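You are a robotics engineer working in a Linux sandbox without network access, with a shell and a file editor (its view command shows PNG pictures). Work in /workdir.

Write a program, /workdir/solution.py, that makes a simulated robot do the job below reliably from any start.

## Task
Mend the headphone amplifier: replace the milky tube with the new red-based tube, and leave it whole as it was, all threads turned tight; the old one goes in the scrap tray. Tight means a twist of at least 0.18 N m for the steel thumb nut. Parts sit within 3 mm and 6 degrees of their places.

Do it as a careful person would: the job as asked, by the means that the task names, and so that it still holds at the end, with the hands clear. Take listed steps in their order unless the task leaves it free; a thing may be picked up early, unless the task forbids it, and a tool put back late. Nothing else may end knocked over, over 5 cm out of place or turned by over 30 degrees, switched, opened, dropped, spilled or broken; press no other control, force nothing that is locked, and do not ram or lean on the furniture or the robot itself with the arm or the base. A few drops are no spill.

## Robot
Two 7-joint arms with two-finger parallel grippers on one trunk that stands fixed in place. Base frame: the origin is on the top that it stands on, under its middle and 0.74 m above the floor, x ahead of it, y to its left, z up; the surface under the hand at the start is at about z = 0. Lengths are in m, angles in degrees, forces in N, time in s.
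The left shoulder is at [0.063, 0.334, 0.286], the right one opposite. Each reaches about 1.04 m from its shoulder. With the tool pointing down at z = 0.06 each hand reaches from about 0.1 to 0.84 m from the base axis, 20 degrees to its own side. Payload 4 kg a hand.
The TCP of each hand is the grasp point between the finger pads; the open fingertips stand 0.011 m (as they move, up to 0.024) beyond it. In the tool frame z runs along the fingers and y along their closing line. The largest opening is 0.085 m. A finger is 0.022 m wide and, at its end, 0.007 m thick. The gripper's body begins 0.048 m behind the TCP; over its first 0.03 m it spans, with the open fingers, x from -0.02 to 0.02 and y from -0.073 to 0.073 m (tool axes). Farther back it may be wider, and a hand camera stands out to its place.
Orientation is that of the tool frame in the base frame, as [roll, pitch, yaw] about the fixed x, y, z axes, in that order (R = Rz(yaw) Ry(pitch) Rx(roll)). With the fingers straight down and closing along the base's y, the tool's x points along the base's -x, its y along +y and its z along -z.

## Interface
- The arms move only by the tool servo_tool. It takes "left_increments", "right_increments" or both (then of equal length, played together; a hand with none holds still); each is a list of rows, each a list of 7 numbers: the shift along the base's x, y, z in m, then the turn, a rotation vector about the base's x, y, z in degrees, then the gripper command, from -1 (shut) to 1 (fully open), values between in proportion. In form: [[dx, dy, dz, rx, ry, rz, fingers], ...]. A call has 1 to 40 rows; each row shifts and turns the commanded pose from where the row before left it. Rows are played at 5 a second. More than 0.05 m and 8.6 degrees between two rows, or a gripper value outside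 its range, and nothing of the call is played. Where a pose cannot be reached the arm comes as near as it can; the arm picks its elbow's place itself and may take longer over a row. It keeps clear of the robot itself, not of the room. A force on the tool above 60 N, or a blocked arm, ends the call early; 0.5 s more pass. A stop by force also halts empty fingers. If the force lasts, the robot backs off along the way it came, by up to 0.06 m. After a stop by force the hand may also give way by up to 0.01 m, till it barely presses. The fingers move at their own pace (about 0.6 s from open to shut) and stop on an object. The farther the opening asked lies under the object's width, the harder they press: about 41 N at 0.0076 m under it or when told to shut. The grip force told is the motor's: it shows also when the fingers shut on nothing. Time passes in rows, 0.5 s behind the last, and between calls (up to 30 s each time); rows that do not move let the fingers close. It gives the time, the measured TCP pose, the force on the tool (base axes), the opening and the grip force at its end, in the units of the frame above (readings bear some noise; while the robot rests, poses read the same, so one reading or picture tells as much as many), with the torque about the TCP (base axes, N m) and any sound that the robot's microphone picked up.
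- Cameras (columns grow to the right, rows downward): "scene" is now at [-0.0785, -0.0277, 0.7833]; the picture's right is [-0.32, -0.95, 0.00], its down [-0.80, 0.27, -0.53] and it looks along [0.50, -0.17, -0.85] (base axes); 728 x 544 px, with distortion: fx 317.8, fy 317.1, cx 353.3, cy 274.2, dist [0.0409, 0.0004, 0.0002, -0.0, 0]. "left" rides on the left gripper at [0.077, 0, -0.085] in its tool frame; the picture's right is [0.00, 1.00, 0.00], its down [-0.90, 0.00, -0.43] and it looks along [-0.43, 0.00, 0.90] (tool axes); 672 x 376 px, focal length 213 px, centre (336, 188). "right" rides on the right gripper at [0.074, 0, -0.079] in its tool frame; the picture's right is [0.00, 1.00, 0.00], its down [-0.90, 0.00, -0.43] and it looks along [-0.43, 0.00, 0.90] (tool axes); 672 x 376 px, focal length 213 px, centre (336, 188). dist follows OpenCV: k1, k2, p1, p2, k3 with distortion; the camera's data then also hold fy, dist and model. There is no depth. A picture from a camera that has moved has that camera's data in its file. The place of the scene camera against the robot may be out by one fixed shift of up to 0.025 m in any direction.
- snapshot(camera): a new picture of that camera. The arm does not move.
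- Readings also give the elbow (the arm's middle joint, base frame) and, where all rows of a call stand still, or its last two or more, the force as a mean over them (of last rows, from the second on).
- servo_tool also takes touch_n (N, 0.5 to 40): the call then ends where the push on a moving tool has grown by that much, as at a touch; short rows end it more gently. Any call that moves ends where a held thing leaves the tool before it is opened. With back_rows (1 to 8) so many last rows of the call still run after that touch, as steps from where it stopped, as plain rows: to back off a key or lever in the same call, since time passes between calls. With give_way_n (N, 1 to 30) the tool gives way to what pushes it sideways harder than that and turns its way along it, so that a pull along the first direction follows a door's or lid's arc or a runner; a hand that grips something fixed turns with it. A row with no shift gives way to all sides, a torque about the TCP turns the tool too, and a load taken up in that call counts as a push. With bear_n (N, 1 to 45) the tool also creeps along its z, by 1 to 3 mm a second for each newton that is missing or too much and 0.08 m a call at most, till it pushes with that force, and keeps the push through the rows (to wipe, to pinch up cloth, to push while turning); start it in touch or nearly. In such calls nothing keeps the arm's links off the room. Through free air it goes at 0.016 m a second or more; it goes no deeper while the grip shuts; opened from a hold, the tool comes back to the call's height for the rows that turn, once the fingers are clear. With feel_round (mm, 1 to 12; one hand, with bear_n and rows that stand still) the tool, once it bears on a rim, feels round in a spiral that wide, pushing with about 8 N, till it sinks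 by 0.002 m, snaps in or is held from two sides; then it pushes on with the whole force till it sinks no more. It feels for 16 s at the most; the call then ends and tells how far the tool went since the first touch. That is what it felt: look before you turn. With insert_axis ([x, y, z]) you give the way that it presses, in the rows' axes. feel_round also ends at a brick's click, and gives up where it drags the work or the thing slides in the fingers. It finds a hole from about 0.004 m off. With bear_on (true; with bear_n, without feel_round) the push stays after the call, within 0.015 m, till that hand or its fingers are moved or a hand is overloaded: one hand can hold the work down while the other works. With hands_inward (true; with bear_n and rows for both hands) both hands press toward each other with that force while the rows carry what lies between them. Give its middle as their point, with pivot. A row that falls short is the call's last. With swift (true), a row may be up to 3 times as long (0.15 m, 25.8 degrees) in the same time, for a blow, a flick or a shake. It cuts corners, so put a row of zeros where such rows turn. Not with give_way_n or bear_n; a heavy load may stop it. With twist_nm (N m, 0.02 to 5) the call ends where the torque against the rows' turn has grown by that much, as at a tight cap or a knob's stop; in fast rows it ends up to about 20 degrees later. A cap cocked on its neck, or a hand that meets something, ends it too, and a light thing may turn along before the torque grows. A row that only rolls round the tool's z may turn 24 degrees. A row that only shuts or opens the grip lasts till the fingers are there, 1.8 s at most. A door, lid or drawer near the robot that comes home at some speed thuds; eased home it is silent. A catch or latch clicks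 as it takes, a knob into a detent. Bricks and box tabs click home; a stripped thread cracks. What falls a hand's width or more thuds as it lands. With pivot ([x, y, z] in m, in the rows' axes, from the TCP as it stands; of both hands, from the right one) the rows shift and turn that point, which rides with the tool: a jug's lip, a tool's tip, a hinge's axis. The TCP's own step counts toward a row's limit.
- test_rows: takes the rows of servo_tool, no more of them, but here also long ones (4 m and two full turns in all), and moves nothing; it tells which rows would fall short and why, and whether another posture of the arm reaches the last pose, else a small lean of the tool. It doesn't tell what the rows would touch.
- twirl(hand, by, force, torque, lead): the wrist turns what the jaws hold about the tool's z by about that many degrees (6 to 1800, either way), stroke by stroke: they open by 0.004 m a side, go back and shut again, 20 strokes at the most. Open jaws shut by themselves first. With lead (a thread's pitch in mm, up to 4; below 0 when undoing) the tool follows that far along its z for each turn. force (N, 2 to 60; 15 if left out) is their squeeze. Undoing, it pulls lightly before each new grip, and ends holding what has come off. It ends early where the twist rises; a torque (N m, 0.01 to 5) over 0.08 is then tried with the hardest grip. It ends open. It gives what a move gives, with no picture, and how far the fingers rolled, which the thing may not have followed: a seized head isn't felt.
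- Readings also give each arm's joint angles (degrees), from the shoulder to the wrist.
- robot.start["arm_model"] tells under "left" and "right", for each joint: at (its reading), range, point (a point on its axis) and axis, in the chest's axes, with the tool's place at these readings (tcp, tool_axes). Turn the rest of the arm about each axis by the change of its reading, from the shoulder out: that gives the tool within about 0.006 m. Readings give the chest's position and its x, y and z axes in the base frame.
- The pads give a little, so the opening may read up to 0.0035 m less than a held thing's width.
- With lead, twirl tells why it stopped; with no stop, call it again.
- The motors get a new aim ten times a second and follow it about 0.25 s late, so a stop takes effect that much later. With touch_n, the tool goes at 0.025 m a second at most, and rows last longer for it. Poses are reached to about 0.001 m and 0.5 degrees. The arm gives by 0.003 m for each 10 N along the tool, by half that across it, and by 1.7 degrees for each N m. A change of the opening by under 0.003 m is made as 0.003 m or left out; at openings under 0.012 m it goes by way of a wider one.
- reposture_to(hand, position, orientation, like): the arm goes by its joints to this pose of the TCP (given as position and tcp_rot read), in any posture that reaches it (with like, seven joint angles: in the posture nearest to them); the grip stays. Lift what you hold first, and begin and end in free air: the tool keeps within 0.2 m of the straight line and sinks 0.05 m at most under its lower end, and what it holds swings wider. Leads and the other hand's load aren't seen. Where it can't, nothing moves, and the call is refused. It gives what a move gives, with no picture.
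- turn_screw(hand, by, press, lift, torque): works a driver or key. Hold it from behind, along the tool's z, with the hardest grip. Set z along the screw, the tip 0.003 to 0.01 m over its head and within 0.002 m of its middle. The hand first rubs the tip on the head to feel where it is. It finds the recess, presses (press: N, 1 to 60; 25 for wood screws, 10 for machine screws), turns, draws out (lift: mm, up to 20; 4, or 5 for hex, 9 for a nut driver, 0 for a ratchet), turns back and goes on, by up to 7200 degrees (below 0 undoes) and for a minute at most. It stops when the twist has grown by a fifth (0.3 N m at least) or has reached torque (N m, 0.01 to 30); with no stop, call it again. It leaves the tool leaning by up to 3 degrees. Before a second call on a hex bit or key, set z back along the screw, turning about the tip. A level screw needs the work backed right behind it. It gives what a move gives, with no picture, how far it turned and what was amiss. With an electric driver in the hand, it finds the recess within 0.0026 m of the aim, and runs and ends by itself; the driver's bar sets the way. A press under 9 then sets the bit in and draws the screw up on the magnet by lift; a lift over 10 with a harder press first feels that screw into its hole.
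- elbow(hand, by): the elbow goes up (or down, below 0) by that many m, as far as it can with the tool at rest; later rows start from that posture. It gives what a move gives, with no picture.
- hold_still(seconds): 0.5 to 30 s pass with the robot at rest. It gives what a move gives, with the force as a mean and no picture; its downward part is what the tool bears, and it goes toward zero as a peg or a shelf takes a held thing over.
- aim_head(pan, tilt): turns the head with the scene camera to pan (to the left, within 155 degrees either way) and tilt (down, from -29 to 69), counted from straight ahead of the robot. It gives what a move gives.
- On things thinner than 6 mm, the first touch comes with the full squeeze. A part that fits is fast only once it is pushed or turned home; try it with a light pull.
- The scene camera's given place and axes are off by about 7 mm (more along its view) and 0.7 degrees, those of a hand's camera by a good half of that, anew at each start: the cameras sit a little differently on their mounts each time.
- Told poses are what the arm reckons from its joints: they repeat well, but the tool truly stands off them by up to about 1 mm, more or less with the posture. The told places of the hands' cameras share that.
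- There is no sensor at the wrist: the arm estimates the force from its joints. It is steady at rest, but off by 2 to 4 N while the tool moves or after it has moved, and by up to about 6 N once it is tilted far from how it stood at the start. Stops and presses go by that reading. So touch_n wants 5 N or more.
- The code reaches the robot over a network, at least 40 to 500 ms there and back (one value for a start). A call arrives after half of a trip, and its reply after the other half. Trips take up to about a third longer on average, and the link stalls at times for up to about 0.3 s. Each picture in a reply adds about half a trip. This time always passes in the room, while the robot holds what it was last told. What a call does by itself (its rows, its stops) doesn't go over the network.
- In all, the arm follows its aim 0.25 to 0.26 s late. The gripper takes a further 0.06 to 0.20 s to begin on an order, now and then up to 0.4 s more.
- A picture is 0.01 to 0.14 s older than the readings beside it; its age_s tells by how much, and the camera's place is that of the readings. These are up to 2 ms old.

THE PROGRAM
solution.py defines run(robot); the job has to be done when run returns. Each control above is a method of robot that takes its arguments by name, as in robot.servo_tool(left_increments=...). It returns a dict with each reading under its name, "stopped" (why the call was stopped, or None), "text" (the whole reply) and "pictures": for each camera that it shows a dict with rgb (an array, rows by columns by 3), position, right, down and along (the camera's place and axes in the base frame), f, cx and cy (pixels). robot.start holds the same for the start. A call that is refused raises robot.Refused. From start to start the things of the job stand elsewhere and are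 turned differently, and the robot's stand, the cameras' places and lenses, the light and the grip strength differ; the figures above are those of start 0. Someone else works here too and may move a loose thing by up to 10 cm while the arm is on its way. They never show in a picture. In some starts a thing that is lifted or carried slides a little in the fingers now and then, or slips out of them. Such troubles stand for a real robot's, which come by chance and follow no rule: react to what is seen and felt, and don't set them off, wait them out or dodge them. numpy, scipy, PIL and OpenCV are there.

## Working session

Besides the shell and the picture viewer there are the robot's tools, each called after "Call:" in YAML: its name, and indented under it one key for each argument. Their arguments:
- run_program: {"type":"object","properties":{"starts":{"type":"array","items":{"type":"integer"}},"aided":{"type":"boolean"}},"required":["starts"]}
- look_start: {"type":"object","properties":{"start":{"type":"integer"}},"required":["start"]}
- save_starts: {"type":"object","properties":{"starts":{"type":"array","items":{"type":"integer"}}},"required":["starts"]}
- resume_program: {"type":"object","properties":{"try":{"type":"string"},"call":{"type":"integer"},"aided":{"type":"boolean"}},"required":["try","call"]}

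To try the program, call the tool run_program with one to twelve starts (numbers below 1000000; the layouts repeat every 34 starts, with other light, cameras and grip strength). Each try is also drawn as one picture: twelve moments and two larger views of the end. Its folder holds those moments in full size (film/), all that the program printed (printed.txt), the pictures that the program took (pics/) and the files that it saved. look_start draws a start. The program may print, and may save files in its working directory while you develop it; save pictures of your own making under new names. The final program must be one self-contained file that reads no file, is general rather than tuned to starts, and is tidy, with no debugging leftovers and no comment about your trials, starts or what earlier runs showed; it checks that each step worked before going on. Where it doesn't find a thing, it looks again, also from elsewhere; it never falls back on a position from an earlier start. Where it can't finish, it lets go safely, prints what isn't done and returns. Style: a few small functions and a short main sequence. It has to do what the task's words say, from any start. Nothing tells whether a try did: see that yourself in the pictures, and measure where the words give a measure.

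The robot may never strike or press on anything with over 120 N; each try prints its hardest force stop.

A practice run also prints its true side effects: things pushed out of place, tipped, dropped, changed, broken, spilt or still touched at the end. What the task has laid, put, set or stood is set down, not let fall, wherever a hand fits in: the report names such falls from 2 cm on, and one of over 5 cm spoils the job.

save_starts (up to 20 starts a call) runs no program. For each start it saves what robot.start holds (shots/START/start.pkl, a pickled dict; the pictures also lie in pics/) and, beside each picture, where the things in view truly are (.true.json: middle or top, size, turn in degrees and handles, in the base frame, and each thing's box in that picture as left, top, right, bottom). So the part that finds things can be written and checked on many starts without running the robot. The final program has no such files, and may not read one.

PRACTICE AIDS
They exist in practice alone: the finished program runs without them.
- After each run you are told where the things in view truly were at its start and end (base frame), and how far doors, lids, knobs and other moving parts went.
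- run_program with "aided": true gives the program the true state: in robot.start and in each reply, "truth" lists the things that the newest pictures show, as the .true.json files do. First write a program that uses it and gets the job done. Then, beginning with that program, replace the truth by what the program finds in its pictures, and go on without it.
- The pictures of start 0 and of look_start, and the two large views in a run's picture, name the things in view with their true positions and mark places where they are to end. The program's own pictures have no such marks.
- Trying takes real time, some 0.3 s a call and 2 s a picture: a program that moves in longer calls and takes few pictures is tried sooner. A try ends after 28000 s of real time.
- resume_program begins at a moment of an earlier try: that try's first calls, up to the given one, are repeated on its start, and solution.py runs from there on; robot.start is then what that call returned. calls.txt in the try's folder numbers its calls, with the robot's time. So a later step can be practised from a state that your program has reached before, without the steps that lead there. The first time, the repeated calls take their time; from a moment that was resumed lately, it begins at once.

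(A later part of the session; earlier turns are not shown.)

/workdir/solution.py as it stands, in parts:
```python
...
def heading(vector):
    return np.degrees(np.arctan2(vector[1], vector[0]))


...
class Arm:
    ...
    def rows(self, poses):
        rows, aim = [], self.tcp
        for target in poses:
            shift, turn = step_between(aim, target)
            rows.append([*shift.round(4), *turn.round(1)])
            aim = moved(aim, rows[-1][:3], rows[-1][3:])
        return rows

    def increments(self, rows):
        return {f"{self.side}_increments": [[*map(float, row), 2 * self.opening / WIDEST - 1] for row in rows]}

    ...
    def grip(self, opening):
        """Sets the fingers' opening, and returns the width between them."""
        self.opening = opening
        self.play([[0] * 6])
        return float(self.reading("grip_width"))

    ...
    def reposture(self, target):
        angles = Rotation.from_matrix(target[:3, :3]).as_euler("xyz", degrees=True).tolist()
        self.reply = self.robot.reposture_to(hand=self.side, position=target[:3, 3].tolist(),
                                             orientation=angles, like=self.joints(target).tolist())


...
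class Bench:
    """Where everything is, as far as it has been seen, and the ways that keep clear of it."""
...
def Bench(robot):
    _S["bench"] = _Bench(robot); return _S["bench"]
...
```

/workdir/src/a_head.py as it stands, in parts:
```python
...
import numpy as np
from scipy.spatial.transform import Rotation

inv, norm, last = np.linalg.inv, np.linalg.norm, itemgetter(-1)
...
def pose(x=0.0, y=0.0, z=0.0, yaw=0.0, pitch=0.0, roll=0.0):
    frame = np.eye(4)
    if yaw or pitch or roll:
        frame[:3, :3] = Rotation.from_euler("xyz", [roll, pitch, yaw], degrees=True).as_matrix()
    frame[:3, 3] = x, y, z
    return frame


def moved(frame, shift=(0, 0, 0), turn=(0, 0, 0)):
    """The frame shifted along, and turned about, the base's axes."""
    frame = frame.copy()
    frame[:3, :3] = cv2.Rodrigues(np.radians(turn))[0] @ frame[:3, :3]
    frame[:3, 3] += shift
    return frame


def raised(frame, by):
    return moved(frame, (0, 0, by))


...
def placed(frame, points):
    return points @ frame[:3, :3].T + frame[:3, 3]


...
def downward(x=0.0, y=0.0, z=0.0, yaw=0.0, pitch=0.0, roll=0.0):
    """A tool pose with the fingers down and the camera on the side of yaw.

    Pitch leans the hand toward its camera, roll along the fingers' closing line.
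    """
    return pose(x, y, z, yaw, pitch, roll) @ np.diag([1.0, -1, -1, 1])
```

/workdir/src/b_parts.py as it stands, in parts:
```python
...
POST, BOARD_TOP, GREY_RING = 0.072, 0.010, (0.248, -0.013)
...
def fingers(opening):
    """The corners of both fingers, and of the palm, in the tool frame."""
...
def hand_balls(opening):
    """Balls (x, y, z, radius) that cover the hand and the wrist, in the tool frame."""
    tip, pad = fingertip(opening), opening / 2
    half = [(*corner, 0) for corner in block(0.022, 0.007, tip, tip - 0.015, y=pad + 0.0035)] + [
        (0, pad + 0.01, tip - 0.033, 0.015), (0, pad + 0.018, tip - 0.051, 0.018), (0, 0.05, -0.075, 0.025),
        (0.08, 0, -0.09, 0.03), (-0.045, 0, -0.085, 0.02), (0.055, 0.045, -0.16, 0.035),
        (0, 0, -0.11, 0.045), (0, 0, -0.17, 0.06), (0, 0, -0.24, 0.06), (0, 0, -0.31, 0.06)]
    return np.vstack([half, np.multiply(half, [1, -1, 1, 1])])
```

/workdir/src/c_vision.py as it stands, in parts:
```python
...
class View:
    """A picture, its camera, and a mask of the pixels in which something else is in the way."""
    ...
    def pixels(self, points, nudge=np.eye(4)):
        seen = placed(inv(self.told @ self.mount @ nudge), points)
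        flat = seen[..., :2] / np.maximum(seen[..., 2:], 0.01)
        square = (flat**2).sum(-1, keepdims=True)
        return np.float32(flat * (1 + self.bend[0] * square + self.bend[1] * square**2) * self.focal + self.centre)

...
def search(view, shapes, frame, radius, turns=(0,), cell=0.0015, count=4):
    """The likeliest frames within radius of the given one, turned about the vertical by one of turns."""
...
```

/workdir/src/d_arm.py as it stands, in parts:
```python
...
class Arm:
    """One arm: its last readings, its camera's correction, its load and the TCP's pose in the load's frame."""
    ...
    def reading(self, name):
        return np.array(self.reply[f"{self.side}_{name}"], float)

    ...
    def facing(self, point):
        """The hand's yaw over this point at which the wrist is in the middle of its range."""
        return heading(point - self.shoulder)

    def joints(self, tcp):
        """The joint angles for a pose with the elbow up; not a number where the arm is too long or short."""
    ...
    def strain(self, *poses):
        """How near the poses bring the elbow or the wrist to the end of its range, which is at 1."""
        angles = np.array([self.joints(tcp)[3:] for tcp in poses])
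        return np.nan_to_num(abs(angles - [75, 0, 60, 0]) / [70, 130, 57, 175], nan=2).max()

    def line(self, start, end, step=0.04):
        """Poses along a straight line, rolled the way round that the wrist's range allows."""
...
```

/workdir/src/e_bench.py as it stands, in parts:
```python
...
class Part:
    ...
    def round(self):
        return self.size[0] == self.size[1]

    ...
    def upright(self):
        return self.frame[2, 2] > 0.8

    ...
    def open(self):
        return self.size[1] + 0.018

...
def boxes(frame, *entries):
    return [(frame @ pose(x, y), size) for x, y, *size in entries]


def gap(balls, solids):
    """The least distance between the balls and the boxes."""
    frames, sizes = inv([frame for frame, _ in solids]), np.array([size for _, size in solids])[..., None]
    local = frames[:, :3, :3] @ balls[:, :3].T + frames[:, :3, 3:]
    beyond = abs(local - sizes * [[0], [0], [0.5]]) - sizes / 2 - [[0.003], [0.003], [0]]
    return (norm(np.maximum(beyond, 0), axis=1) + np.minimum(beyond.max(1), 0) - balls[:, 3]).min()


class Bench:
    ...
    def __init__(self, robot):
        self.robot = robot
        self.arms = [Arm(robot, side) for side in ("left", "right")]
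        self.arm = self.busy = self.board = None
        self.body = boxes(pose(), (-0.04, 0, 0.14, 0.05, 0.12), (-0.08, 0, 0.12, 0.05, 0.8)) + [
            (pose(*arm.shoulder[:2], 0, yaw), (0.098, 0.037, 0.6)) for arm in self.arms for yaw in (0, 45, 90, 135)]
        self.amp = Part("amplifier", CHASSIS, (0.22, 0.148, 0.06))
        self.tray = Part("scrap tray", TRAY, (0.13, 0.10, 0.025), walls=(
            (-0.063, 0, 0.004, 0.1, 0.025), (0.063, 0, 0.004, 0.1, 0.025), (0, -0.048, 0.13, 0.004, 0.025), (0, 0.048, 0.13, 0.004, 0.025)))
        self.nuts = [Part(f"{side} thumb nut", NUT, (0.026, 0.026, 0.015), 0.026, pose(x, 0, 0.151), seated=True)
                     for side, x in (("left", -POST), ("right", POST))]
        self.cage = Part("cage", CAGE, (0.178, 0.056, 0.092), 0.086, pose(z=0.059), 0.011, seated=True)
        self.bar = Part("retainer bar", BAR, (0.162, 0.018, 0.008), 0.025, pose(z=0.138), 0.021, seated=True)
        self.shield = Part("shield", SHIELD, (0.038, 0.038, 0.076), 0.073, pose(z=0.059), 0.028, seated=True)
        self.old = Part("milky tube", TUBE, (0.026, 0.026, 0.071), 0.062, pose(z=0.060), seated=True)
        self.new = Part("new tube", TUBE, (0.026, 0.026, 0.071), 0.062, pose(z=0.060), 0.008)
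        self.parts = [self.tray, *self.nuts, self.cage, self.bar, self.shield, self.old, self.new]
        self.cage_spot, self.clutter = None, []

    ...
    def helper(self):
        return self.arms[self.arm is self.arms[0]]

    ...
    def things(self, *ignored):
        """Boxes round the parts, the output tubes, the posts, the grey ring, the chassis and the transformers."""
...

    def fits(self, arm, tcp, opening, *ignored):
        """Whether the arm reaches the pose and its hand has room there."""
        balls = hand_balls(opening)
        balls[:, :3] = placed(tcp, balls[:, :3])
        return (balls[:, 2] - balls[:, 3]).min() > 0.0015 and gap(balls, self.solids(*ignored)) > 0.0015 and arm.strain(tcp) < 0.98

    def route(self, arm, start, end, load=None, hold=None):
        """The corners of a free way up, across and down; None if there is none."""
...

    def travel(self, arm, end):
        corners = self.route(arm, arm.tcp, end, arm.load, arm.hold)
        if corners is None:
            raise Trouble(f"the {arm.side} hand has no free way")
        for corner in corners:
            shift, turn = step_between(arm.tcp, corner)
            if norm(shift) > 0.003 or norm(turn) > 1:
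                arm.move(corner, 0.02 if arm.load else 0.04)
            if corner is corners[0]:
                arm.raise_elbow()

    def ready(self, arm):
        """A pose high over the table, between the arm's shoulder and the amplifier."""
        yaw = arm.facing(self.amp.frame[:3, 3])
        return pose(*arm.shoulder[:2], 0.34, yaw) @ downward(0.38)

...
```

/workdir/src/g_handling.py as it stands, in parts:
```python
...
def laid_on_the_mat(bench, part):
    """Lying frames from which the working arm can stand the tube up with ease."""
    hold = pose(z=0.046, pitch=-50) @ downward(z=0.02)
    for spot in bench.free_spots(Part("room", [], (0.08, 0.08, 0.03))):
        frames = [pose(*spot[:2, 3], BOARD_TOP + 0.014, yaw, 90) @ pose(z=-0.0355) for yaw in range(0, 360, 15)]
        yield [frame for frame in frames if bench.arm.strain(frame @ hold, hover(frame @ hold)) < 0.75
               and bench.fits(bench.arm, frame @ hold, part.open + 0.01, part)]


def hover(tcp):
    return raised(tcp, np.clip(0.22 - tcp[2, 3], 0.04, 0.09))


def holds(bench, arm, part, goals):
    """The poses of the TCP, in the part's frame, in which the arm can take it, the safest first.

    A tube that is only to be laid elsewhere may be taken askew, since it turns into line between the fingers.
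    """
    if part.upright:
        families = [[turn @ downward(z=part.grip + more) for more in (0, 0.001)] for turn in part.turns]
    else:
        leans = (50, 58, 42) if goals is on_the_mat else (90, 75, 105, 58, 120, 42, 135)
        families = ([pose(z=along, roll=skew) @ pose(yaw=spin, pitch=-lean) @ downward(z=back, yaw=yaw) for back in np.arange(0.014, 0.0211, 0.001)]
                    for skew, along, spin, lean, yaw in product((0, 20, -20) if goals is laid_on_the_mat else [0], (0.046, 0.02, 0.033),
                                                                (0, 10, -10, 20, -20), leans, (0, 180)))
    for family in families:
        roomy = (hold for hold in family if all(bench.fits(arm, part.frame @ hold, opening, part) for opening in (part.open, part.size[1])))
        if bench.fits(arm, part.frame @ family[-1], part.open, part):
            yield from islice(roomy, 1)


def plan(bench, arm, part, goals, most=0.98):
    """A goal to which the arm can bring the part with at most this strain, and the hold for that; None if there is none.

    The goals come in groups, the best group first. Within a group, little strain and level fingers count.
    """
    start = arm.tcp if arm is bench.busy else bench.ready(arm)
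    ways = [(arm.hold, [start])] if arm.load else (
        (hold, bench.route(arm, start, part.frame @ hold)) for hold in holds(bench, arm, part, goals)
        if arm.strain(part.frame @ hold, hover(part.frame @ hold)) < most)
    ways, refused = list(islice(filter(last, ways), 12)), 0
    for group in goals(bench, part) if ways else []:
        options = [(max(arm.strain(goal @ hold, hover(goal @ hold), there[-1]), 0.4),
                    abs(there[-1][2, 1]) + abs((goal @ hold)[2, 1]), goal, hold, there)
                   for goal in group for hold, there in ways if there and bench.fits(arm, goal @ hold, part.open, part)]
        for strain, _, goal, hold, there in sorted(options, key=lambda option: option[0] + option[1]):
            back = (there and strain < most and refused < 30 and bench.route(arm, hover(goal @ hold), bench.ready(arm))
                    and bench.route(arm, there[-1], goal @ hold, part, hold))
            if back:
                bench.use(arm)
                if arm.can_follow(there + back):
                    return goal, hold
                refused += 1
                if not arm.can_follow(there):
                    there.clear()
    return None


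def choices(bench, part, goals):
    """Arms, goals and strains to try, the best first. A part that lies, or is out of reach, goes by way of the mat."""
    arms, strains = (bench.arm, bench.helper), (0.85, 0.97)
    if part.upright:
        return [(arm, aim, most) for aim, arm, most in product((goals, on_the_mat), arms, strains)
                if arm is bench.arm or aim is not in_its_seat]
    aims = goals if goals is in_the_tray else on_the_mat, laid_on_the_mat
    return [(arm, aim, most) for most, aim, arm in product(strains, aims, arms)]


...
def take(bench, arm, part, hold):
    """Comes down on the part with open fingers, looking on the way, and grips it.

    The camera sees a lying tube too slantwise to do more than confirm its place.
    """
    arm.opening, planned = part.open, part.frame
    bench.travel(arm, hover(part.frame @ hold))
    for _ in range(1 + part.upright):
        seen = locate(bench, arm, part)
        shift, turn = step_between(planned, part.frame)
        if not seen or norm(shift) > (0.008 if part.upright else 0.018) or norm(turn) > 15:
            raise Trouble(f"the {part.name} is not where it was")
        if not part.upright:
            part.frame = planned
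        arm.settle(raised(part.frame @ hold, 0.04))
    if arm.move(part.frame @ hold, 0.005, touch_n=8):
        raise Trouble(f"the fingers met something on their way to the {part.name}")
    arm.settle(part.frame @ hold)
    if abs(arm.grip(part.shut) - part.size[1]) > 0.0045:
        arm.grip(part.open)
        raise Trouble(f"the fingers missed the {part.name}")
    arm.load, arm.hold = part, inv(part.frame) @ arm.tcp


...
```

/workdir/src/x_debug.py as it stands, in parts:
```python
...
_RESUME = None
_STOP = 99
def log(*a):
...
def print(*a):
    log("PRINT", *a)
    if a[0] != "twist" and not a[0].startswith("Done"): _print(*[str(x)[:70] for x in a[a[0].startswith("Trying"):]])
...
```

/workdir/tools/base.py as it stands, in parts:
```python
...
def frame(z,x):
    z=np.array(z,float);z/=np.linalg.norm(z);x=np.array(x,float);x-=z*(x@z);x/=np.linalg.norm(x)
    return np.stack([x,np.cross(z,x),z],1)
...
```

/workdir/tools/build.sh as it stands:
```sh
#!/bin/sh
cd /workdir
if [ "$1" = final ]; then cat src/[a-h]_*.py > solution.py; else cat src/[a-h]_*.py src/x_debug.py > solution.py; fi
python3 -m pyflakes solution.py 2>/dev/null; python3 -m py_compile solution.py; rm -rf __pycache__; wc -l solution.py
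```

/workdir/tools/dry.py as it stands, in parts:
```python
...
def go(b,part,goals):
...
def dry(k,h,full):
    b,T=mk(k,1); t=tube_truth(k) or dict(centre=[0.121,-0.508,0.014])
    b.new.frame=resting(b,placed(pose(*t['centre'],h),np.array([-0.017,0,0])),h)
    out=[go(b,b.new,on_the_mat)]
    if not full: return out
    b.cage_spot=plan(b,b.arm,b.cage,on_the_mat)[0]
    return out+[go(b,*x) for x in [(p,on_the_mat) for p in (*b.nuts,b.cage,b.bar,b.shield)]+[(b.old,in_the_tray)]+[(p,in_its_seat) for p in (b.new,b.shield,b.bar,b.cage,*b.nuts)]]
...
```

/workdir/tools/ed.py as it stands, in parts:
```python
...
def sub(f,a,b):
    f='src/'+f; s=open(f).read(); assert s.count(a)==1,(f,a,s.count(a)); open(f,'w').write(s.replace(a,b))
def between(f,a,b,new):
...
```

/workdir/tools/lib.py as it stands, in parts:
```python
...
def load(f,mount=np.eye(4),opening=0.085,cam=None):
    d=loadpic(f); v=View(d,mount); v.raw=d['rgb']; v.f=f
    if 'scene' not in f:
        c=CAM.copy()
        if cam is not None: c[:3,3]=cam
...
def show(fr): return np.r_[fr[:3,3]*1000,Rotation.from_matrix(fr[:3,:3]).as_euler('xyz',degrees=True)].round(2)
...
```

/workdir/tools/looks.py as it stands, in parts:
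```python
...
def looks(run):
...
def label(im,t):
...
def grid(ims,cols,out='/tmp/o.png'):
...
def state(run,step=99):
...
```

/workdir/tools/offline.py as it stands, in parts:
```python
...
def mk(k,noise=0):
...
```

```bash
cd /workdir; cat > /tmp/a.py <<'E'
exec(open('/workdir/tools/looks.py').read())
def count(b,arm,skews,op,tag):
    part=b.new; out=[]
    for skew, along, spin, lean, yaw in product(skews,(0.02,0.033,0.046,0.055),(0,10,-10,20,-20),(90,75,105,58,120,42,135),(0,180)):
        h=pose(z=along, roll=skew) @ pose(yaw=spin, pitch=-lean) @ downward(z=0.02, yaw=yaw); t=part.frame@h
        if b.fits(arm,t,op,part) and b.route(arm,b.ready(arm),t):
            balls=hand_balls(op); balls[:,:3]=placed(t,balls[:,:3])
            out.append((skew,int(along*1000),spin,lean,yaw,int(1000*gap(balls,b.body))))
    print(tag,arm.side,len(out),sorted(out,key=lambda o:-o[-1])[:6],flush=True)
for s in map(int,sys.argv[1:]):
    b=state(f'036_start{s}',3)
    for arm in b.arms:
        count(b,arm,(0,20,-20),0.044,f'{s} base')
        count(b,arm,(35,-35),0.056,f'{s} 35')
        count(b,arm,(50,-50),0.075,f'{s} 50')
    for p in (*b.nuts,b.cage): p.frame=None
    for arm in b.arms:
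        count(b,arm,(0,),0.044,f'{s} nocage0')
        count(b,arm,(20,-20),0.044,f'{s} nocage20')
E
(python3 /tmp/a.py 9 6 > /tmp/c1.txt & python3 /tmp/a.py 24 > /tmp/c2.txt; wait); cat /tmp/c1.txt /tmp/c2.txt
```

```text
9 base left 0 []
9 35 left 1 [(-35, 46, 20, 105, 180, 4)]
9 50 left 0 []
9 base right 0 []
9 35 right 0 []
9 50 right 0 []
9 nocage0 left 0 []
9 nocage20 left 1 [(20, 46, 0, 120, 180, 5)]
9 nocage0 right 0 []
9 nocage20 right 0 []
6 base left 11 [(0, 33, -20, 90, 0, 19), (-20, 33, -20, 90, 0, 16), (0, 46, -20, 90, 0, 10), (20, 46, -20, 90, 0, 9), (20, 55, -20, 90, 0, 9), (20, 55, -20, 90, 180, 9)]
6 35 left 13 [(35, 33, -20, 90, 180, 26), (35, 46, -20, 90, 180, 18), (35, 55, -20, 90, 180, 12), (35, 46, -10, 90, 180, 10), (35, 55, -10, 90, 180, 8), (-35, 20, -10, 75, 0, 6)]
6 50 left 11 [(50, 55, -10, 120, 0, 18), (50, 46, -10, 120, 0, 17), (50, 20, -20, 90, 180, 12), (50, 33, -20, 90, 180, 12), (-50, 46, -20, 75, 0, 11), (-50, 55, -10, 75, 0, 9)]
6 base right 0 []
6 35 right 2 [(-35, 55, -10, 58, 0, 11), (-35, 55, -10, 58, 180, 11)]
6 50 right 8 [(50, 55, -10, 120, 0, 18), (50, 46, -10, 120, 0, 17), (-50, 33, -10, 58, 0, 14), (-50, 33, -10, 58, 180, 14), (-50, 55, -10, 58, 0, 12), (-50, 55, -10, 58, 180, 12)]
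6 nocage0 left 5 [(0, 20, -20, 90, 0, 27), (0, 33, -20, 90, 0, 19), (0, 46, -20, 90, 0, 10), (0, 33, -10, 105, 0, 6), (0, 55, -20, 90, 0, 6)]
6 nocage20 left 12 [(-20, 20, -20, 90, 0, 25), (-20, 33, -20, 90, 0, 16), (20, 46, -20, 90, 180, 14), (20, 46, -20, 90, 0, 9), (20, 55, -20, 90, 0, 9), (20, 55, -20, 90, 180, 9)]
6 nocage0 right 0 []
6 nocage20 right 0 []
24 base left 3 [(0, 55, -20, 90, 0, 13), (20, 55, -20, 90, 0, 10), (20, 46, -20, 90, 0, 8)]
24 35 left 0 []
24 50 left 2 [(50, 55, -20, 90, 180, 14), (-50, 55, 0, 75, 0, 2)]
24 base right 0 []
24 35 right 0 []
24 50 right 0 []
24 nocage0 left 5 [(0, 46, -20, 90, 0, 18), (0, 46, 10, 120, 180, 15), (0, 55, -20, 90, 0, 13), (0, 33, 10, 105, 180, 11), (0, 46, 20, 120, 180, 9)]
24 nocage20 left 6 [(-20, 55, -20, 90, 0, 11), (20, 55, -20, 90, 0, 10), (20, 46, -20, 90, 0, 8), (20, 33, 20, 105, 180, 5), (20, 33, -20, 90, 0, 5), (20, 55, -10, 105, 0, 2)]
24 nocage0 right 0 []
24 nocage20 right 0 []
```

```bash
cd /workdir; cat > /tmp/a.py <<'E'
exec(open('/workdir/tools/looks.py').read())
from scipy.optimize import differential_evolution
def mkhold(p):
    along,skew,spin,lean,off,yaw=p
    op=(0.027+0.022*abs(np.sin(np.radians(skew))))/np.cos(np.radians(skew))+2*abs(off)+0.012
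    return pose(z=along,roll=skew)@pose(yaw=spin,pitch=-lean)@pose(y=off)@downward(z=0.018,yaw=180*round(yaw)),op
def score(p,b,arm,solids,parts=False):
    h,op=mkhold(p); t=b.new.frame@h
    if op>0.085: return 100
    out=[]
    for o in (op,0.026):
        balls=hand_balls(o); balls[:,:3]=placed(t,balls[:,:3])
        out.append([gap(balls,solids)*1000,(gap(balls,b.body)*1000)/2,(balls[:,2]-balls[:,3]).min()*3000])
    out=np.r_[np.min(out,0),(0.97-arm.strain(t,hover(t)))*200]
    return out.round(1) if parts else -out.min()
for s in map(int,sys.argv[1:]):
    b=state(f'036_start{s}',3); solids=b.things(b.new)+boxes(b.board,(0,0.077,0.575,0.265,BOARD_TOP))
    for arm in b.arms:
      for sk,off in ((0,0),(25,0),(0,0.022),(25,0.02),(55,0.01)):
        r=differential_evolution(score,[(0.015,0.058),(-sk-1e-6,sk+1e-6),(-35,35),(25,155),(-off-1e-9,off+1e-9),(0,1)],args=(b,arm,solids),popsize=15,maxiter=50,seed=1,polish=False)
        print(s,arm.side,sk,off,(r.x*[1000,1,1,1,1000,1]).round(),score(r.x,b,arm,solids,True),flush=True)
E
(python3 /tmp/a.py 9 > /tmp/c1.txt & python3 /tmp/a.py 24 6 > /tmp/c2.txt; wait); cat /tmp/c1.txt /tmp/c2.txt
```

```text
9 left 0 0 [ 25.  -0. -20. 113.  -0.   1.] [ 1.3  1.3 33.8 73.2]
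9 left 25 0 [ 45. -14.  28. 107.   0.   0.] [ 6.3  6.3  6.3 41.2]
9 left 0 0.022 [25.  0. 35. 89. 15.  0.] [ 4.6  4.5 26.4 62.8]
9 left 25 0.02 [ 51. -13.  31. 107.   9.   0.] [ 7.2  7.2  7.4 32.7]
9 left 55 0.01 [ 51. -12.  31. 107.   8.   0.] [ 7.3  7.1  7.  33.7]
9 right 0 0 [ 45.   0. -29. 138.  -0.   0.] [-2.2 -2.2 -2.2 11.4]
9 right 25 0 [30. 16. 35. 68. -0.  0.] [2.4 2.3 2.3 2.3]
9 right 0 0.022 [ 48.   0. -35. 140. -11.   0.] [-1.5 -1.7 -1.7 14.5]
9 right 25 0.02 [ 47.  -3. -32. 137.  -5.   0.] [-2.3 -2.2 -2.2 11.1]
9 right 55 0.01 [30. 17. 35. 68.  0.  0.] [2.3 2.5 2.4 2.5]
24 left 0 0 [ 52.   0. -14.  91.   0.   0.] [  3.3   3.3  40.  167.1]
24 left 25 0 [ 28.   7.  13. 102.   0.   1.] [ 4.1  4.  37.5  7. ]
24 left 0 0.022 [ 44.  -0.  17. 109.  16.   1.] [ 4.5  4.5 43.6 26.4]
24 left 25 0.02 [ 36.   3.  10. 106.  -8.   1.] [ 4.8  4.7 33.7 11.9]
24 left 55 0.01 [ 32.   5.  11. 104.  -7.   1.] [ 4.7  4.6 34.7  7.8]
24 right 0 0 [ 44.  -0. -35.  39.  -0.   1.] [-3.5  4.9 -1.4 21.6]
24 right 25 0 [ 58. -25.  -2.  46.  -0.   0.] [ 1.3  1.3 33.9  5.1]
24 right 0 0.022 [ 41.   0. -34.  83. -22.   0.] [ 2.7  2.8 38.1  2.8]
24 right 25 0.02 [ 51.   9. -33.  91. -20.   0.] [ 2.9  3.  38.8  3. ]
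24 right 55 0.01 [ 55. -48.  -1.  53.  -0.   0.] [ 2.6  3.  37.8  2.6]
6 left 0 0 [ 26.   0. -14.  91.   0.   0.] [  4.1   4.1  42.2 157.1]
6 left 25 0 [ 29.  -9. -12.  91.   0.   0.] [  4.7   4.7  44.2 167.7]
6 left 0 0.022 [ 15.   0. -20.  84. -15.   0.] [  6.1   6.1  48.2 111.6]
6 left 25 0.02 [ 24.  12. -25.  91. -20.   0.] [  7.6   7.5  52.8 112.4]
6 left 55 0.01 [ 50.  35. -14.  91. -10.   1.] [ 5.9  6.  47.8 41.1]
6 right 0 0 [ 22.  -0. -26.  91.  -0.   0.] [-1.  18.1 27.1 -0.9]
6 right 25 0 [ 58. -25.  -0.  42.  -0.   0.] [ 1.6  1.6 10.7 14.3]
6 right 0 0.022 [ 28.  -0. -33.  92. -22.   0.] [ 4.8  5.3 44.5  4.9]
6 right 25 0.02 [ 29.  -3. -32.  91. -20.   0.] [ 4.1  5.2 42.5  4.3]
6 right 55 0.01 [ 25. -52.  -1.  53.  -0.   0.] [ 3.2  6.3 39.5  3.3]
```

```bash
cd /workdir; cat > /tmp/a.py <<'E'
exec(open('/workdir/tools/looks.py').read())
L=looks('036_start6')[7]; b=state('036_start6',3); arm=b.arm
n=[0]
def cf(s,corners):
    n[0]+=1
    if n[0]%2==0 and n[0]<11:
        poses=[]
        for start,end in zip([s.tcp,*corners],corners): poses+=s.line(start,end)[::-1][::6][::-1]
        print('--')
        for t in poses:
            balls=hand_balls(0.044); balls[:,:3]=placed(t,balls[:,:3])
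            print(show(t).round(), s.joints(t).round(), round(gap(balls,b.body)*1000))
    return False
Arm.can_follow=cf
print(arm.reading('joint angles'),b.helper.reading('joint angles'),b.helper.reading('elbow'))
plan(b,arm,b.new,laid_on_the_mat,0.85)
E
python3 /tmp/a.py; grep -m3 test_rows runs/036_start6/calls.txt | cut -c1-300
```

```text
[ 86.5  45.2  20.1  56.1 -14.4  81.3 -78.1] [-70.    2.9  10.6  93.7  -0.6  83.4   0.6] [ 0.0629 -0.3529  0.706 ]
--
[ 184. -260.  220. -180.    0.    8.] [ 78.  45.   0.  56.  -0.  80. -86.] 27
[ 179. -262.  220. -179.    4.  -14.] [ 77.  47.   0.  52.  -4.  84. -62.] 30
[ 169. -267.  220.  172.    9.  -61.] [ 75.  52.   0.  43. -10.  93. -14.] 7
[ 159. -272.  220.  160.    1. -107.] [ 73.  57.   0.  33. -17. 102.  32.] 9
[ 159. -272.   42.  160.    1. -107.] [ 73.  65.   0.  49. -17.  79.  39.] 9
--
[ 184. -260.  220. -180.    0.    8.] [ 78.  45.   0.  56.  -0.  80. -86.] 27
[ 180. -265.  220. -179.    4.  -14.] [ 77.  47.   0.  51.  -4.  85. -62.] 29
[ 170. -275.  220.  172.    9.  -61.] [ 75.  53.   0.  40. -10.  94. -14.] 5
[ 160. -285.  220.  160.    1. -107.] [ 73.  61.   0.  26. -17. 105.  31.] 9
[ 160. -285.   41.  160.    1. -107.] [ 73.  68.   0.  44. -16.  81.  38.] 9
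--
[ 184. -260.  220. -180.    0.    8.] [ 78.  45.   0.  56.  -0.  80. -86.] 27
[ 179. -260.  220. -179.    4.  -14.] [ 77.  46.   0.  52.  -4.  84. -62.] 31
[ 169. -259.  220.  172.    9.  -61.] [ 74.  50.   0.  46. -10.  91. -13.] 10
[ 158. -259.  220.  160.    1. -107.] [ 72.  54.   0.  39. -16.  99.  34.] 8
[ 158. -259.   42.  160.    1. -107.] [ 72.  63.   0.  54. -17.  76.  40.] 8
--
[ 184. -260.  220. -180.    0.    8.] [ 78.  45.   0.  56.  -0.  80. -86.] 27
[ 183. -262.  220. -180.    2.    1.] [ 77.  45.   0.  55.  -2.  81. -78.] 29
[ 171. -272.  220.  173.    8.  -43.] [ 74.  48.   0.  49. -10.  86. -30.] 15
[ 160. -282.  220.  160.    1.  -87.] [ 71.  52.   0.  44. -19.  91.  16.] 11
[ 160. -282.   41.  160.    1.  -87.] [ 71.  62.   0.  57. -20.  69.  24.] 11
--
[ 184. -260.  220. -180.    0.    8.] [ 78.  45.   0.  56.  -0.  80. -86.] 27
[ 183. -261.  220. -180.    2.    1.] [ 77.  45.   0.  55.  -2.  81. -78.] 29
[ 171. -265.  220.  173.    8.  -43.] [ 74.  47.   0.  52. -11.  84. -30.] 16
[ 159. -269.  220.  160.    1.  -87.] [ 71.  50.   0.  48. -19.  88.  17.] 19
[ 159. -269.   42.  160.    1.  -87.] [ 71.  60.   0.  61. -21.  67.  25.] 19
16 50.8 s test_rows
19 57.4 s test_rows
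20 57.6 s test_rows
```

```bash
cd /workdir; cat src/[a-h]_*.py > solution.py; cat >> solution.py <<'E'

def run(robot):
    b = Bench(robot); L, Rr = b.arms
    for a in b.arms: a.reposture(a.rest)
    L.reposture(downward(0.3, -0.1, 0.25, -60)); L.grip(0.044)
    import pickle, re
    out = []; rng = np.random.default_rng(0)
    while len(out) < 400:
        az, z = rng.uniform(25, 100), rng.choice([0.04, 0.13, 0.22])
        R = pose(yaw=az + rng.uniform(-90, 90)) @ pose(pitch=rng.uniform(0, 35))
        R = R @ pose(yaw=-heading(R[:3, 0])) @ downward(yaw=rng.uniform(-180, 180))
        ts = [pose(0.06 + d * np.cos(np.radians(az)), -0.33 + d * np.sin(np.radians(az)), z) @ R for d in np.arange(0.2, 0.06, -0.004)[:32]]
        if L.strain(ts[0], ts[-1]) > 0.95: continue
        lead = L.line(L.tcp, ts[0])[::-1][::6][::-1]
        r = robot.test_rows(**L.increments(L.rows(lead + ts[1:])))["text"]
        out.append((ts, len(lead), r))
    pickle.dump(out, open("probe.pkl", "wb"))
E
```

```text
(no output)
```

Call:
run_program:
  starts: [6]
  aided: true

```text
start 6: the program ran to its end; ended at 120 s after 404 calls; force stops 0; side effects: none; picture: runs/037_start6/film.png
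truly, at the start (base frame, m): tube shield middle [0.183, -0.1, 0.097], turned -90.0 degrees; tube cage middle [0.183, -0.1, 0.105], turned -90.0 degrees; red-based tube middle [0.153, -0.272, 0.024], turned -12.0 degrees; steel thumb nut middle [0.183, -0.028, 0.158], turned -90.0 degrees; steel thumb nut middle [0.183, -0.172, 0.158], turned -90.0 degrees; scrap top [0.175, 0.118, 0.014], turned -90.0 degrees; amp leaflet middle [0.52, -0.5, 0.133], turned -89.0 degrees; blue tape carton middle [0.565, 0.16, 0.009], turned -93.0 degrees; headphone amplifier middle [0.215, -0.1, 0.085], turned -90.0 degrees
truly, at the end (base frame, m): tube shield middle [0.183, -0.1, 0.097], turned -90.0 degrees; tube cage middle [0.183, -0.1, 0.105], turned -90.0 degrees; red-based tube middle [0.153, -0.272, 0.024], turned -12.0 degrees; steel thumb nut middle [0.183, -0.028, 0.158], turned -90.0 degrees; steel thumb nut middle [0.183, -0.172, 0.158], turned -90.0 degrees; scrap top [0.175, 0.118, 0.014], turned -90.0 degrees; headphone amplifier middle [0.215, -0.1, 0.085], turned -90.0 degrees; black project board middle [0.26, -0.1, 0.011], turned -90.0 degrees; scrap tray middle [0.175, 0.118, 0.023], turned -90.0 degrees; yellow band t-shirt middle [0.273, -0.665, 0.035], its own corners (two of the hem, then the upper outer ends) [[0.193, -0.659, 0.002], [0.272, -0.639, 0.001], [0.291, -0.763, 0.001], [0.213, -0.592, 0.003]], the middle of its top edge [0.366, -0.717, 0.002], 18% lying open; small brown tray middle [0.098, -0.768, 0.009], turned -90.0 degrees; blue tape carton middle [0.565, 0.16, 0.009], turned -93.0 degrees
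```

```bash
cd /workdir; cat > /tmp/a.py <<'E'
exec(open('/workdir/tools/looks.py').read())
out=pickle.load(open('/workdir/runs/037_start6/probe.pkl','rb'))
print(out[0][2][:400]); print(out[1][2][:400])
b,_=mk(6); D=[]
for ts,n,r in out:
    m=re.search(r'row (\d+): ([^;]*)',r)
    if not m or 'other arm' not in m.group(2): continue
    i=int(m.group(1))-n
    if i<1: continue
    t=ts[i].copy(); t[:3,3]=(ts[i][:3,3]+ts[i-1][:3,3])/2
    balls=hand_balls(0.044); balls[:,:3]=placed(t,balls[:,:3])
    d=norm(balls[:,:2]-[0.06,-0.33],axis=1)-balls[:,3]
    c=placed(inv(t),np.array([0.06,-0.33,t[2,3]+0.08]))
    D.append((t[2,3],heading(c),d.argmin()%18,d.min()*1000,balls[d.argmin(),2],np.degrees(np.arccos(-t[2,2]))))
D=np.array(D); print(len(D))
for k in np.unique(D[:,2]):
    for z in (0.04,0.13,0.22):
        s=(D[:,2]==k)&(abs(D[:,0]-z)<0.01)
        if s.any(): print(int(k),hand_balls(0.044)[int(k)],z,s.sum(),np.percentile(D[s,3],[0,25,50,75,100]).round())
for a in range(-180,180,20):
    s=(D[:,1]>=a)&(D[:,1]<a+20); print(a,s.sum(),np.percentile(D[s,3],[0,50,100]).round() if s.any() else '')
pickle.dump(D,open('/tmp/D.pkl','wb'))
E
python3 /tmp/a.py
```

```text
left hand would fall short: row 28, 29, 30, 31, 32, 33, 34, 35 (row 28: the arm would meet the other arm; short by 0.004 m and 0.0 degrees; no clear posture reaches the last pose from here)
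left hand would fall short: row 6, 7, 8, 9, 10, 35, 36, 37 (row 6: the arm would meet the robot's body; short by 0.004 m and 3.0 degrees; no clear posture reaches the last pose from here)
217
1 [-0.011   0.029   0.0209  0.    ] 0.13 1 [51. 51. 51. 51. 51.]
1 [-0.011   0.029   0.0209  0.    ] 0.22 6 [51. 53. 54. 56. 58.]
3 [0.011  0.029  0.0209 0.    ] 0.22 4 [52. 53. 53. 54. 55.]
9 [ 0.      0.04   -0.0301  0.018 ] 0.22 14 [50. 53. 55. 58. 60.]
10 [ 0.     0.05  -0.075  0.025] 0.13 5 [46. 47. 48. 49. 54.]
10 [ 0.     0.05  -0.075  0.025] 0.22 37 [42. 48. 52. 56. 63.]
11 [ 0.08  0.   -0.09  0.03] 0.13 23 [35. 39. 43. 45. 49.]
11 [ 0.08  0.   -0.09  0.03] 0.22 26 [20. 28. 33. 36. 48.]
12 [-0.045  0.    -0.085  0.02 ] 0.04 1 [46. 46. 46. 46. 46.]
12 [-0.045  0.    -0.085  0.02 ] 0.13 31 [40. 47. 49. 51. 56.]
12 [-0.045  0.    -0.085  0.02 ] 0.22 9 [40. 41. 46. 53. 57.]
13 [ 0.055  0.045 -0.16   0.035] 0.04 1 [20. 20. 20. 20. 20.]
13 [ 0.055  0.045 -0.16   0.035] 0.13 20 [21. 31. 35. 41. 45.]
13 [ 0.055  0.045 -0.16   0.035] 0.22 27 [ 1. 17. 30. 43. 60.]
15 [ 0.    0.   -0.17  0.06] 0.04 3 [43. 43. 43. 44. 44.]
15 [ 0.    0.   -0.17  0.06] 0.13 5 [44. 46. 48. 52. 54.]
15 [ 0.    0.   -0.17  0.06] 0.22 4 [39. 46. 51. 53. 54.]
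-180 15 [42. 49. 57.]
-160 10 [43. 51. 54.]
-140 11 [44. 47. 54.]
-120 8 [42. 50. 60.]
-100 5 [48. 52. 56.]
-80 8 [37. 48. 58.]
-60 10 [11. 29. 59.]
-40 19 [ 8. 38. 55.]
-20 22 [24. 34. 45.]
0 12 [20. 40. 48.]
20 12 [18. 38. 49.]
40 18 [ 1. 33. 53.]
60 9 [37. 47. 60.]
80 8 [49. 54. 59.]
100 12 [48. 58. 63.]
120 9 [43. 56. 59.]
140 15 [39. 51. 57.]
160 14 [40. 47. 51.]
```

```bash
cd /workdir; python3 - <<'E'
exec(open('tools/looks.py').read())
ims=[]
for k in range(34):
    s=R(k).start
    for cam in ('scene','left','right'):
        v=View(s['pictures'][cam]); 
        for side in ('left','right'):
            if side==cam: continue
            t=pose(*s[side+'_position'],*s[side+'_tcp_rot'][::-1]); c=placed(t,np.array([0.02,0,-0.1])); loc=placed(inv(v.told),c); px=v.pixels(c[None])[0]
            h,w=v.rgb.shape[:2]
            if loc[2]>0.1 and 70<px[0]<w-70 and 70<px[1]<h-70:
                d=c-v.eye; ims.append((abs(d@t[:3,2])/norm(d),k,cam,side,t,v,px,loc[2],s['pictures'][cam]['rgb']))
ims.sort(key=lambda x:x[0]); out=[]
for a,k,cam,side,t,v,px,z,rgb in ims[:6]:
    K=3; im=cv2.resize(np.ascontiguousarray(rgb[:,:,::-1]),None,fx=K,fy=K,interpolation=cv2.INTER_CUBIC)
    for x,y,zz,r in hand_balls(0.085):
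        p=placed(t,np.array([x,y,zz])); q=v.pixels(p[None])[0]*K
        if zz>-0.2: cv2.circle(im,tuple(q.astype(int).tolist()),max(int(r*v.focal[0]/norm(p-v.eye)*K),1),(0,0,255) if zz==-0.16 else (0,255,0),1)
    im=cv2.copyMakeBorder(im,250,250,250,250,0); c=(px*K).astype(int); out.append(label(im[c[1]:c[1]+500,c[0]:c[0]+500].copy(),f'{k} {cam} {side} {a:.2f}'))
grid(out,3)
E
```

```text
(no output)
```

View /tmp/o.png

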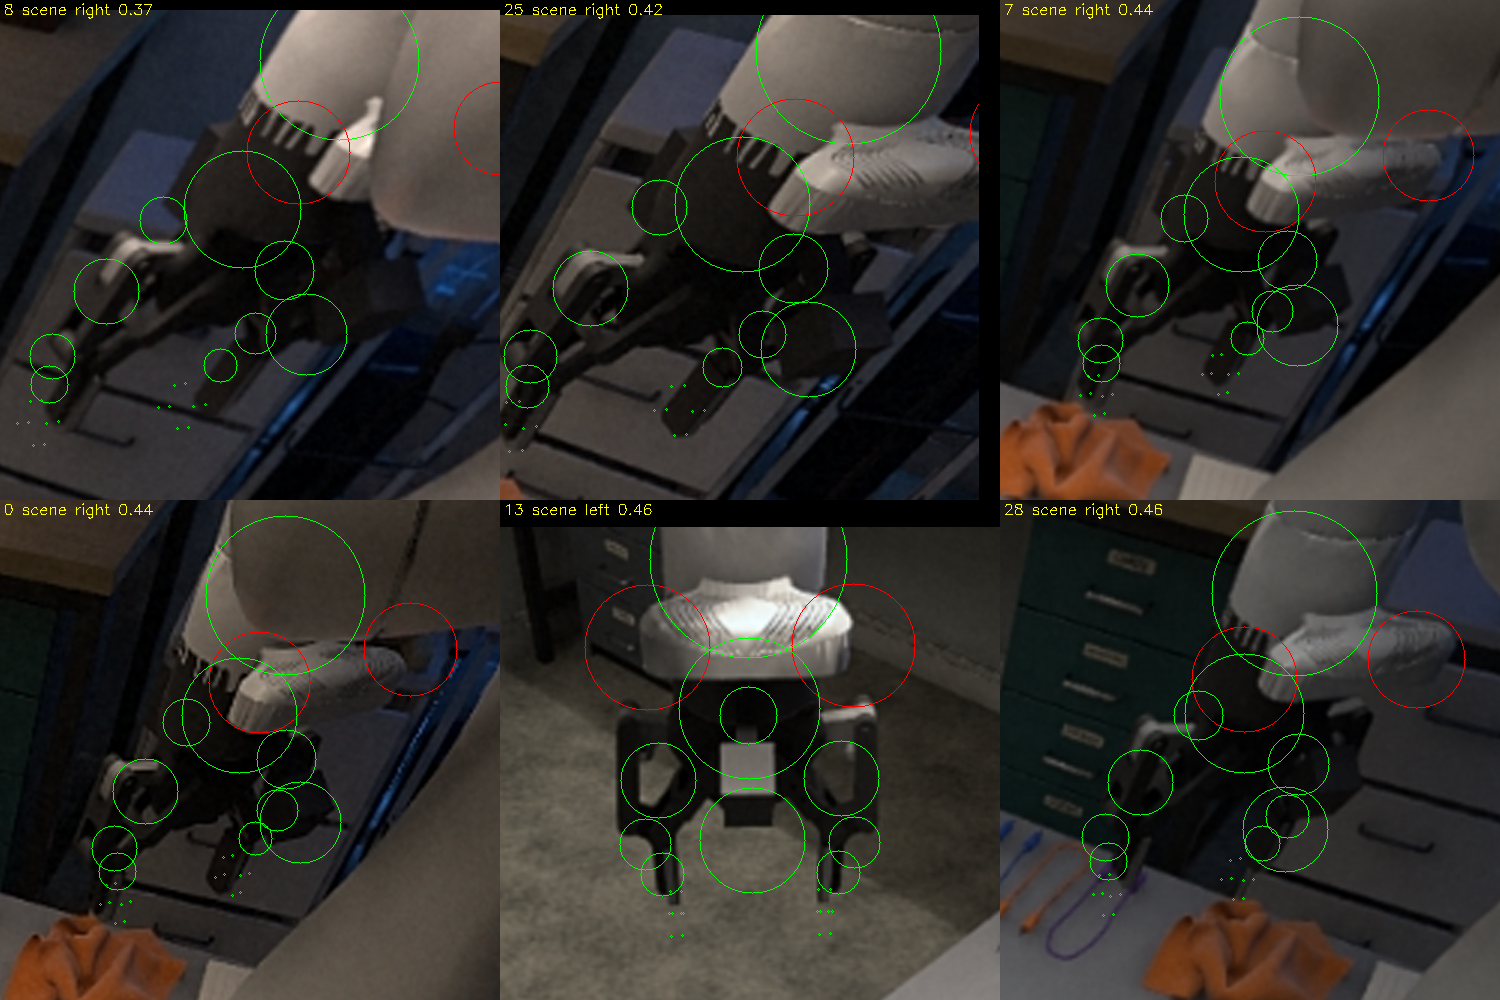

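```bash
cd /workdir; python3 -c "import scipy; print(scipy.__version__)"; python3 - <<'E'
exec(open('tools/ed.py').read())
sub('a_head.py','from scipy.spatial','from scipy.optimize import differential_evolution\nfrom scipy.spatial')
sub('b_parts.py','(0.055, 0.045, -0.16, 0.035)','(0.052, 0.025, -0.155, 0.028)')
sub('e_bench.py','(0.098, 0.037, 0.6)','(0.106, 0.04, 0.6)')
between('e_bench.py','    def fits(','    def travel(','''    def room(self, arm, tcp, opening, solids):
        """How much room the hand has at this pose; less than none if the arm does not reach it."""
        balls = hand_balls(opening)
        balls[:, :3] = placed(tcp, balls[:, :3])
        return min((balls[:, 2] - balls[:, 3]).min(), gap(balls, solids), 0.1 * (0.995 - arm.strain(tcp)))

    def fits(self, arm, tcp, opening, *ignored):
        return arm.strain(tcp) < 0.98 and self.room(arm, tcp, opening, self.solids(*ignored)) > 0.0015

    def route(self, arm, start, end, load=None, hold=None):
        """The corners of a free way up, across and down; None if there is none."""
        high, solids = max(0.22, 0.195 + load.grip if load else 0), self.solids(load)
        stops = [downward(*frame[:2, 3], high, arm.facing(frame[:3, 3])) for frame in (start, self.amp.frame, end)]
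        hubs = [moved(tcp, stops[1][:3, 3] - tcp[:3, 3]) for tcp in (start, end)]
        for via, height in product(([], stops[1:2], hubs[:1], hubs[1:], hubs, stops[::2], stops), (high, 0.13)):
            up, over = (raised(tcp, max(height - tcp[2, 3], 0)) for tcp in (start, end))
            corners = [up, *via, over]
            poses = (tcp for a, b in zip(corners, corners[1:]) for tcp in arm.line(a, b)[::-1])
            if (start[2, 3] > height or arm.strain(up) < 0.98) and arm.strain(over, *via) < 0.98 and all(
                    self.room(arm, tcp, 0.044, solids) > 0.001 and (not load or gap(load.balls(tcp @ inv(hold)), solids) > 0.003)
                    for tcp in poses):
                return [*corners, end]
        return None

''')
between('g_handling.py','def holds(','def plan(','''def crosswise(along, spin, lean, back, yaw=0, skew=0):
    """A hold across a lying tube: so far from its foot, spun about its axis, leaning to its tip and turned about the vertical."""
    return pose(z=along, roll=skew) @ pose(yaw=spin, pitch=-lean) @ downward(z=back, yaw=yaw)


def plain_holds(bench, arm, part):
    """Poses of the TCP, in the part's frame, from which the arm can set it down upright."""
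    if part.upright:
        families = [[turn @ downward(z=part.grip + more) for more in (0, 0.001)] for turn in part.turns]
    else:
        families = [[crosswise(along, spin, lean, back, yaw) for back in np.arange(0.014, 0.0201, 0.001)]
                    for along, spin, lean, yaw in product((0.046, 0.02), (0, 10, -10, 20, -20), (50, 58, 42), (0, 180))]
    for family in families:
        yield from islice((hold for hold in family
                           if all(bench.fits(arm, part.frame @ hold, opening, part) for opening in (part.open, part.size[1]))), 1)


def roomy_holds(bench, arm, part):
    """The holds on a lying tube that leave the hand the most room. Taken askew, it turns into line between the fingers."""
    def lack(values, yaw):
        tcp = part.frame @ crosswise(*values[:3], 0.0175, yaw, values[3])
        return abs(values[3]) / 20000 - min(bench.room(arm, tcp, part.open, solids), 0.1 * (0.98 - arm.strain(hover(tcp))))

    solids = bench.solids(part)
    for yaw in (0, 180) * 3:
        best = differential_evolution(lack, [(0.018, 0.053), (-32, 32), (40, 140), (-20, 20)], (yaw,), maxiter=30, popsize=10, polish=False)
        if best.fun < -0.001:
            yield crosswise(*best.x[:3], 0.0175, yaw, best.x[3])


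''')
sub('g_handling.py','''    ways = [(arm.hold, [start])] if arm.load else (
        (hold, bench.route(arm, start, part.frame @ hold)) for hold in holds(bench, arm, part, goals)
        if arm.strain(part.frame @ hold, hover(part.frame @ hold)) < most)
''','''    if arm.load:
        ways = [(arm.hold, [start])]
    else:
        arm.opening, holds = part.open, (roomy_holds if goals is laid_on_the_mat else plain_holds)(bench, arm, part)
        ways = ((hold, bench.route(arm, start, part.frame @ hold)) for hold in holds
                if arm.strain(part.frame @ hold, hover(part.frame @ hold)) < most)
''')
sub('g_handling.py','hold = pose(z=0.046, pitch=-50) @ downward(z=0.02)','hold = crosswise(0.046, 0, 50, 0.02)')
sub('g_handling.py','''    aims = goals if goals is in_the_tray else on_the_mat, laid_on_the_mat
    return [(arm, aim, most) for most, aim, arm in product(strains, aims, arms)]
''','''    return [(arm, aim, most) for (aim, most), arm in product(((on_the_mat, 0.85), (laid_on_the_mat, 0.97), (on_the_mat, 0.97)), arms)]
''')
sub('g_handling.py','if abs(arm.grip(part.shut) - part.size[1]) > 0.0045:','if not -0.0045 < arm.grip(part.shut) - part.size[1] < (0.0045 if part.upright else 0.011):')
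E
cat > /tmp/a.py <<'E'
exec(open('/workdir/tools/looks.py').read()); exec(open('/workdir/tools/dry.py').read().split("if __name__")[0].split('\n',1)[1])
for s in map(int,sys.argv[1:]):
    b=state(f'036_start{s}',3); t0=time.time()
    for h in roomy_holds(b,b.arm,b.new):
        t=b.new.frame@h; print(s,show(h).round(),round(b.room(b.arm,t,0.044,b.solids(b.new))*1000,1),round(b.room(b.arm,t,0.044,b.body)*1000,1),b.route(b.arm,b.arm.tcp,t) is not None)
    print(time.time()-t0); print(go(b,b.new,on_the_mat),time.time()-t0,flush=True)
E
(python3 /tmp/a.py 9 27 > /tmp/c1.txt & python3 /tmp/a.py 24 6 > /tmp/c2.txt; wait); cat /tmp/c1.txt /tmp/c2.txt
```

```text
1.16.1
9 [-16.  -7.  38.  42. -82. 163.] 4.3 4.3 True
9 [-16.   1.  29.  36.  65.  36.] 3.1 3.4 True
9 [-16.  -7.  38.  39. -82. 165.] 4.3 4.3 True
9 [-16.   1.  27.  34.  66.  34.] 3.0 3.7 True
9 [-16.  -7.  25. 155. -88.  49.] 3.6 3.7 True
19.873486280441284
l69m77[-215,175] 37.608444690704346
27 [-17.  -4.  15.  60. -67. 130.] 4.3 4.3 True
27 [-17.  -4.  18. -42.  89. -29.] 4.3 4.3 True
27 [-17.  -4.  16.  60. -67. 130.] 4.3 4.3 True
27 [-17.  -4.  18.  -0.  89.  13.] 4.2 4.2 True
27 [-17.  -4.  15.  60. -67. 130.] 4.3 4.3 True
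27 [-17.  -4.  18.  16.  89.  29.] 4.2 4.2 True
19.270569324493408
l64m82[-215,175] 41.83436369895935
24 [-17.   3.  49. -96. -75. -95.] 4.7 4.7 True
24 [-16.  -3.  32.  18.  73.  30.] 5.9 6.0 True
24 [-17.   3.  49. -97. -76. -94.] 4.6 4.9 True
24 [-16.  -3.  31.  19.  73.  31.] 6.0 6.3 True
24 [-17.   3.  49. -96. -75. -95.] 4.6 5.2 True
24 [-16.  -3.  30.  21.  73.  34.] 6.0 6.7 True
14.382758617401123
l52m84[-80,175] 40.88052582740784
6 [ -17.    2.   26.  -88.  -85. -100.] 6.5 6.7 True
6 [-17.  -4.  16. -26.  74. -14.] 2.6 2.8 True
6 [ -17.    2.   26.  -85.  -85. -103.] 6.5 6.8 True
6 [-17.  -4.  16. -28.  74. -16.] 2.6 2.7 True
6 [ -17.    2.   26.  -85.  -85. -103.] 6.5 6.6 True
6 [-16.  -4.  15. -23.  74. -10.] 2.1 3.8 True
23.83891987800598
l61m84[-80,175] 54.57566237449646
```

```bash
cd /workdir; sed -i 's/for yaw in (0, 180) \* 3:/for yaw in (0, 180) * 2:/' src/g_handling.py; tools/build.sh; sed -i 's/^_STOP = 99/_STOP = 3/' solution.py
```

```text
1308 solution.py
```

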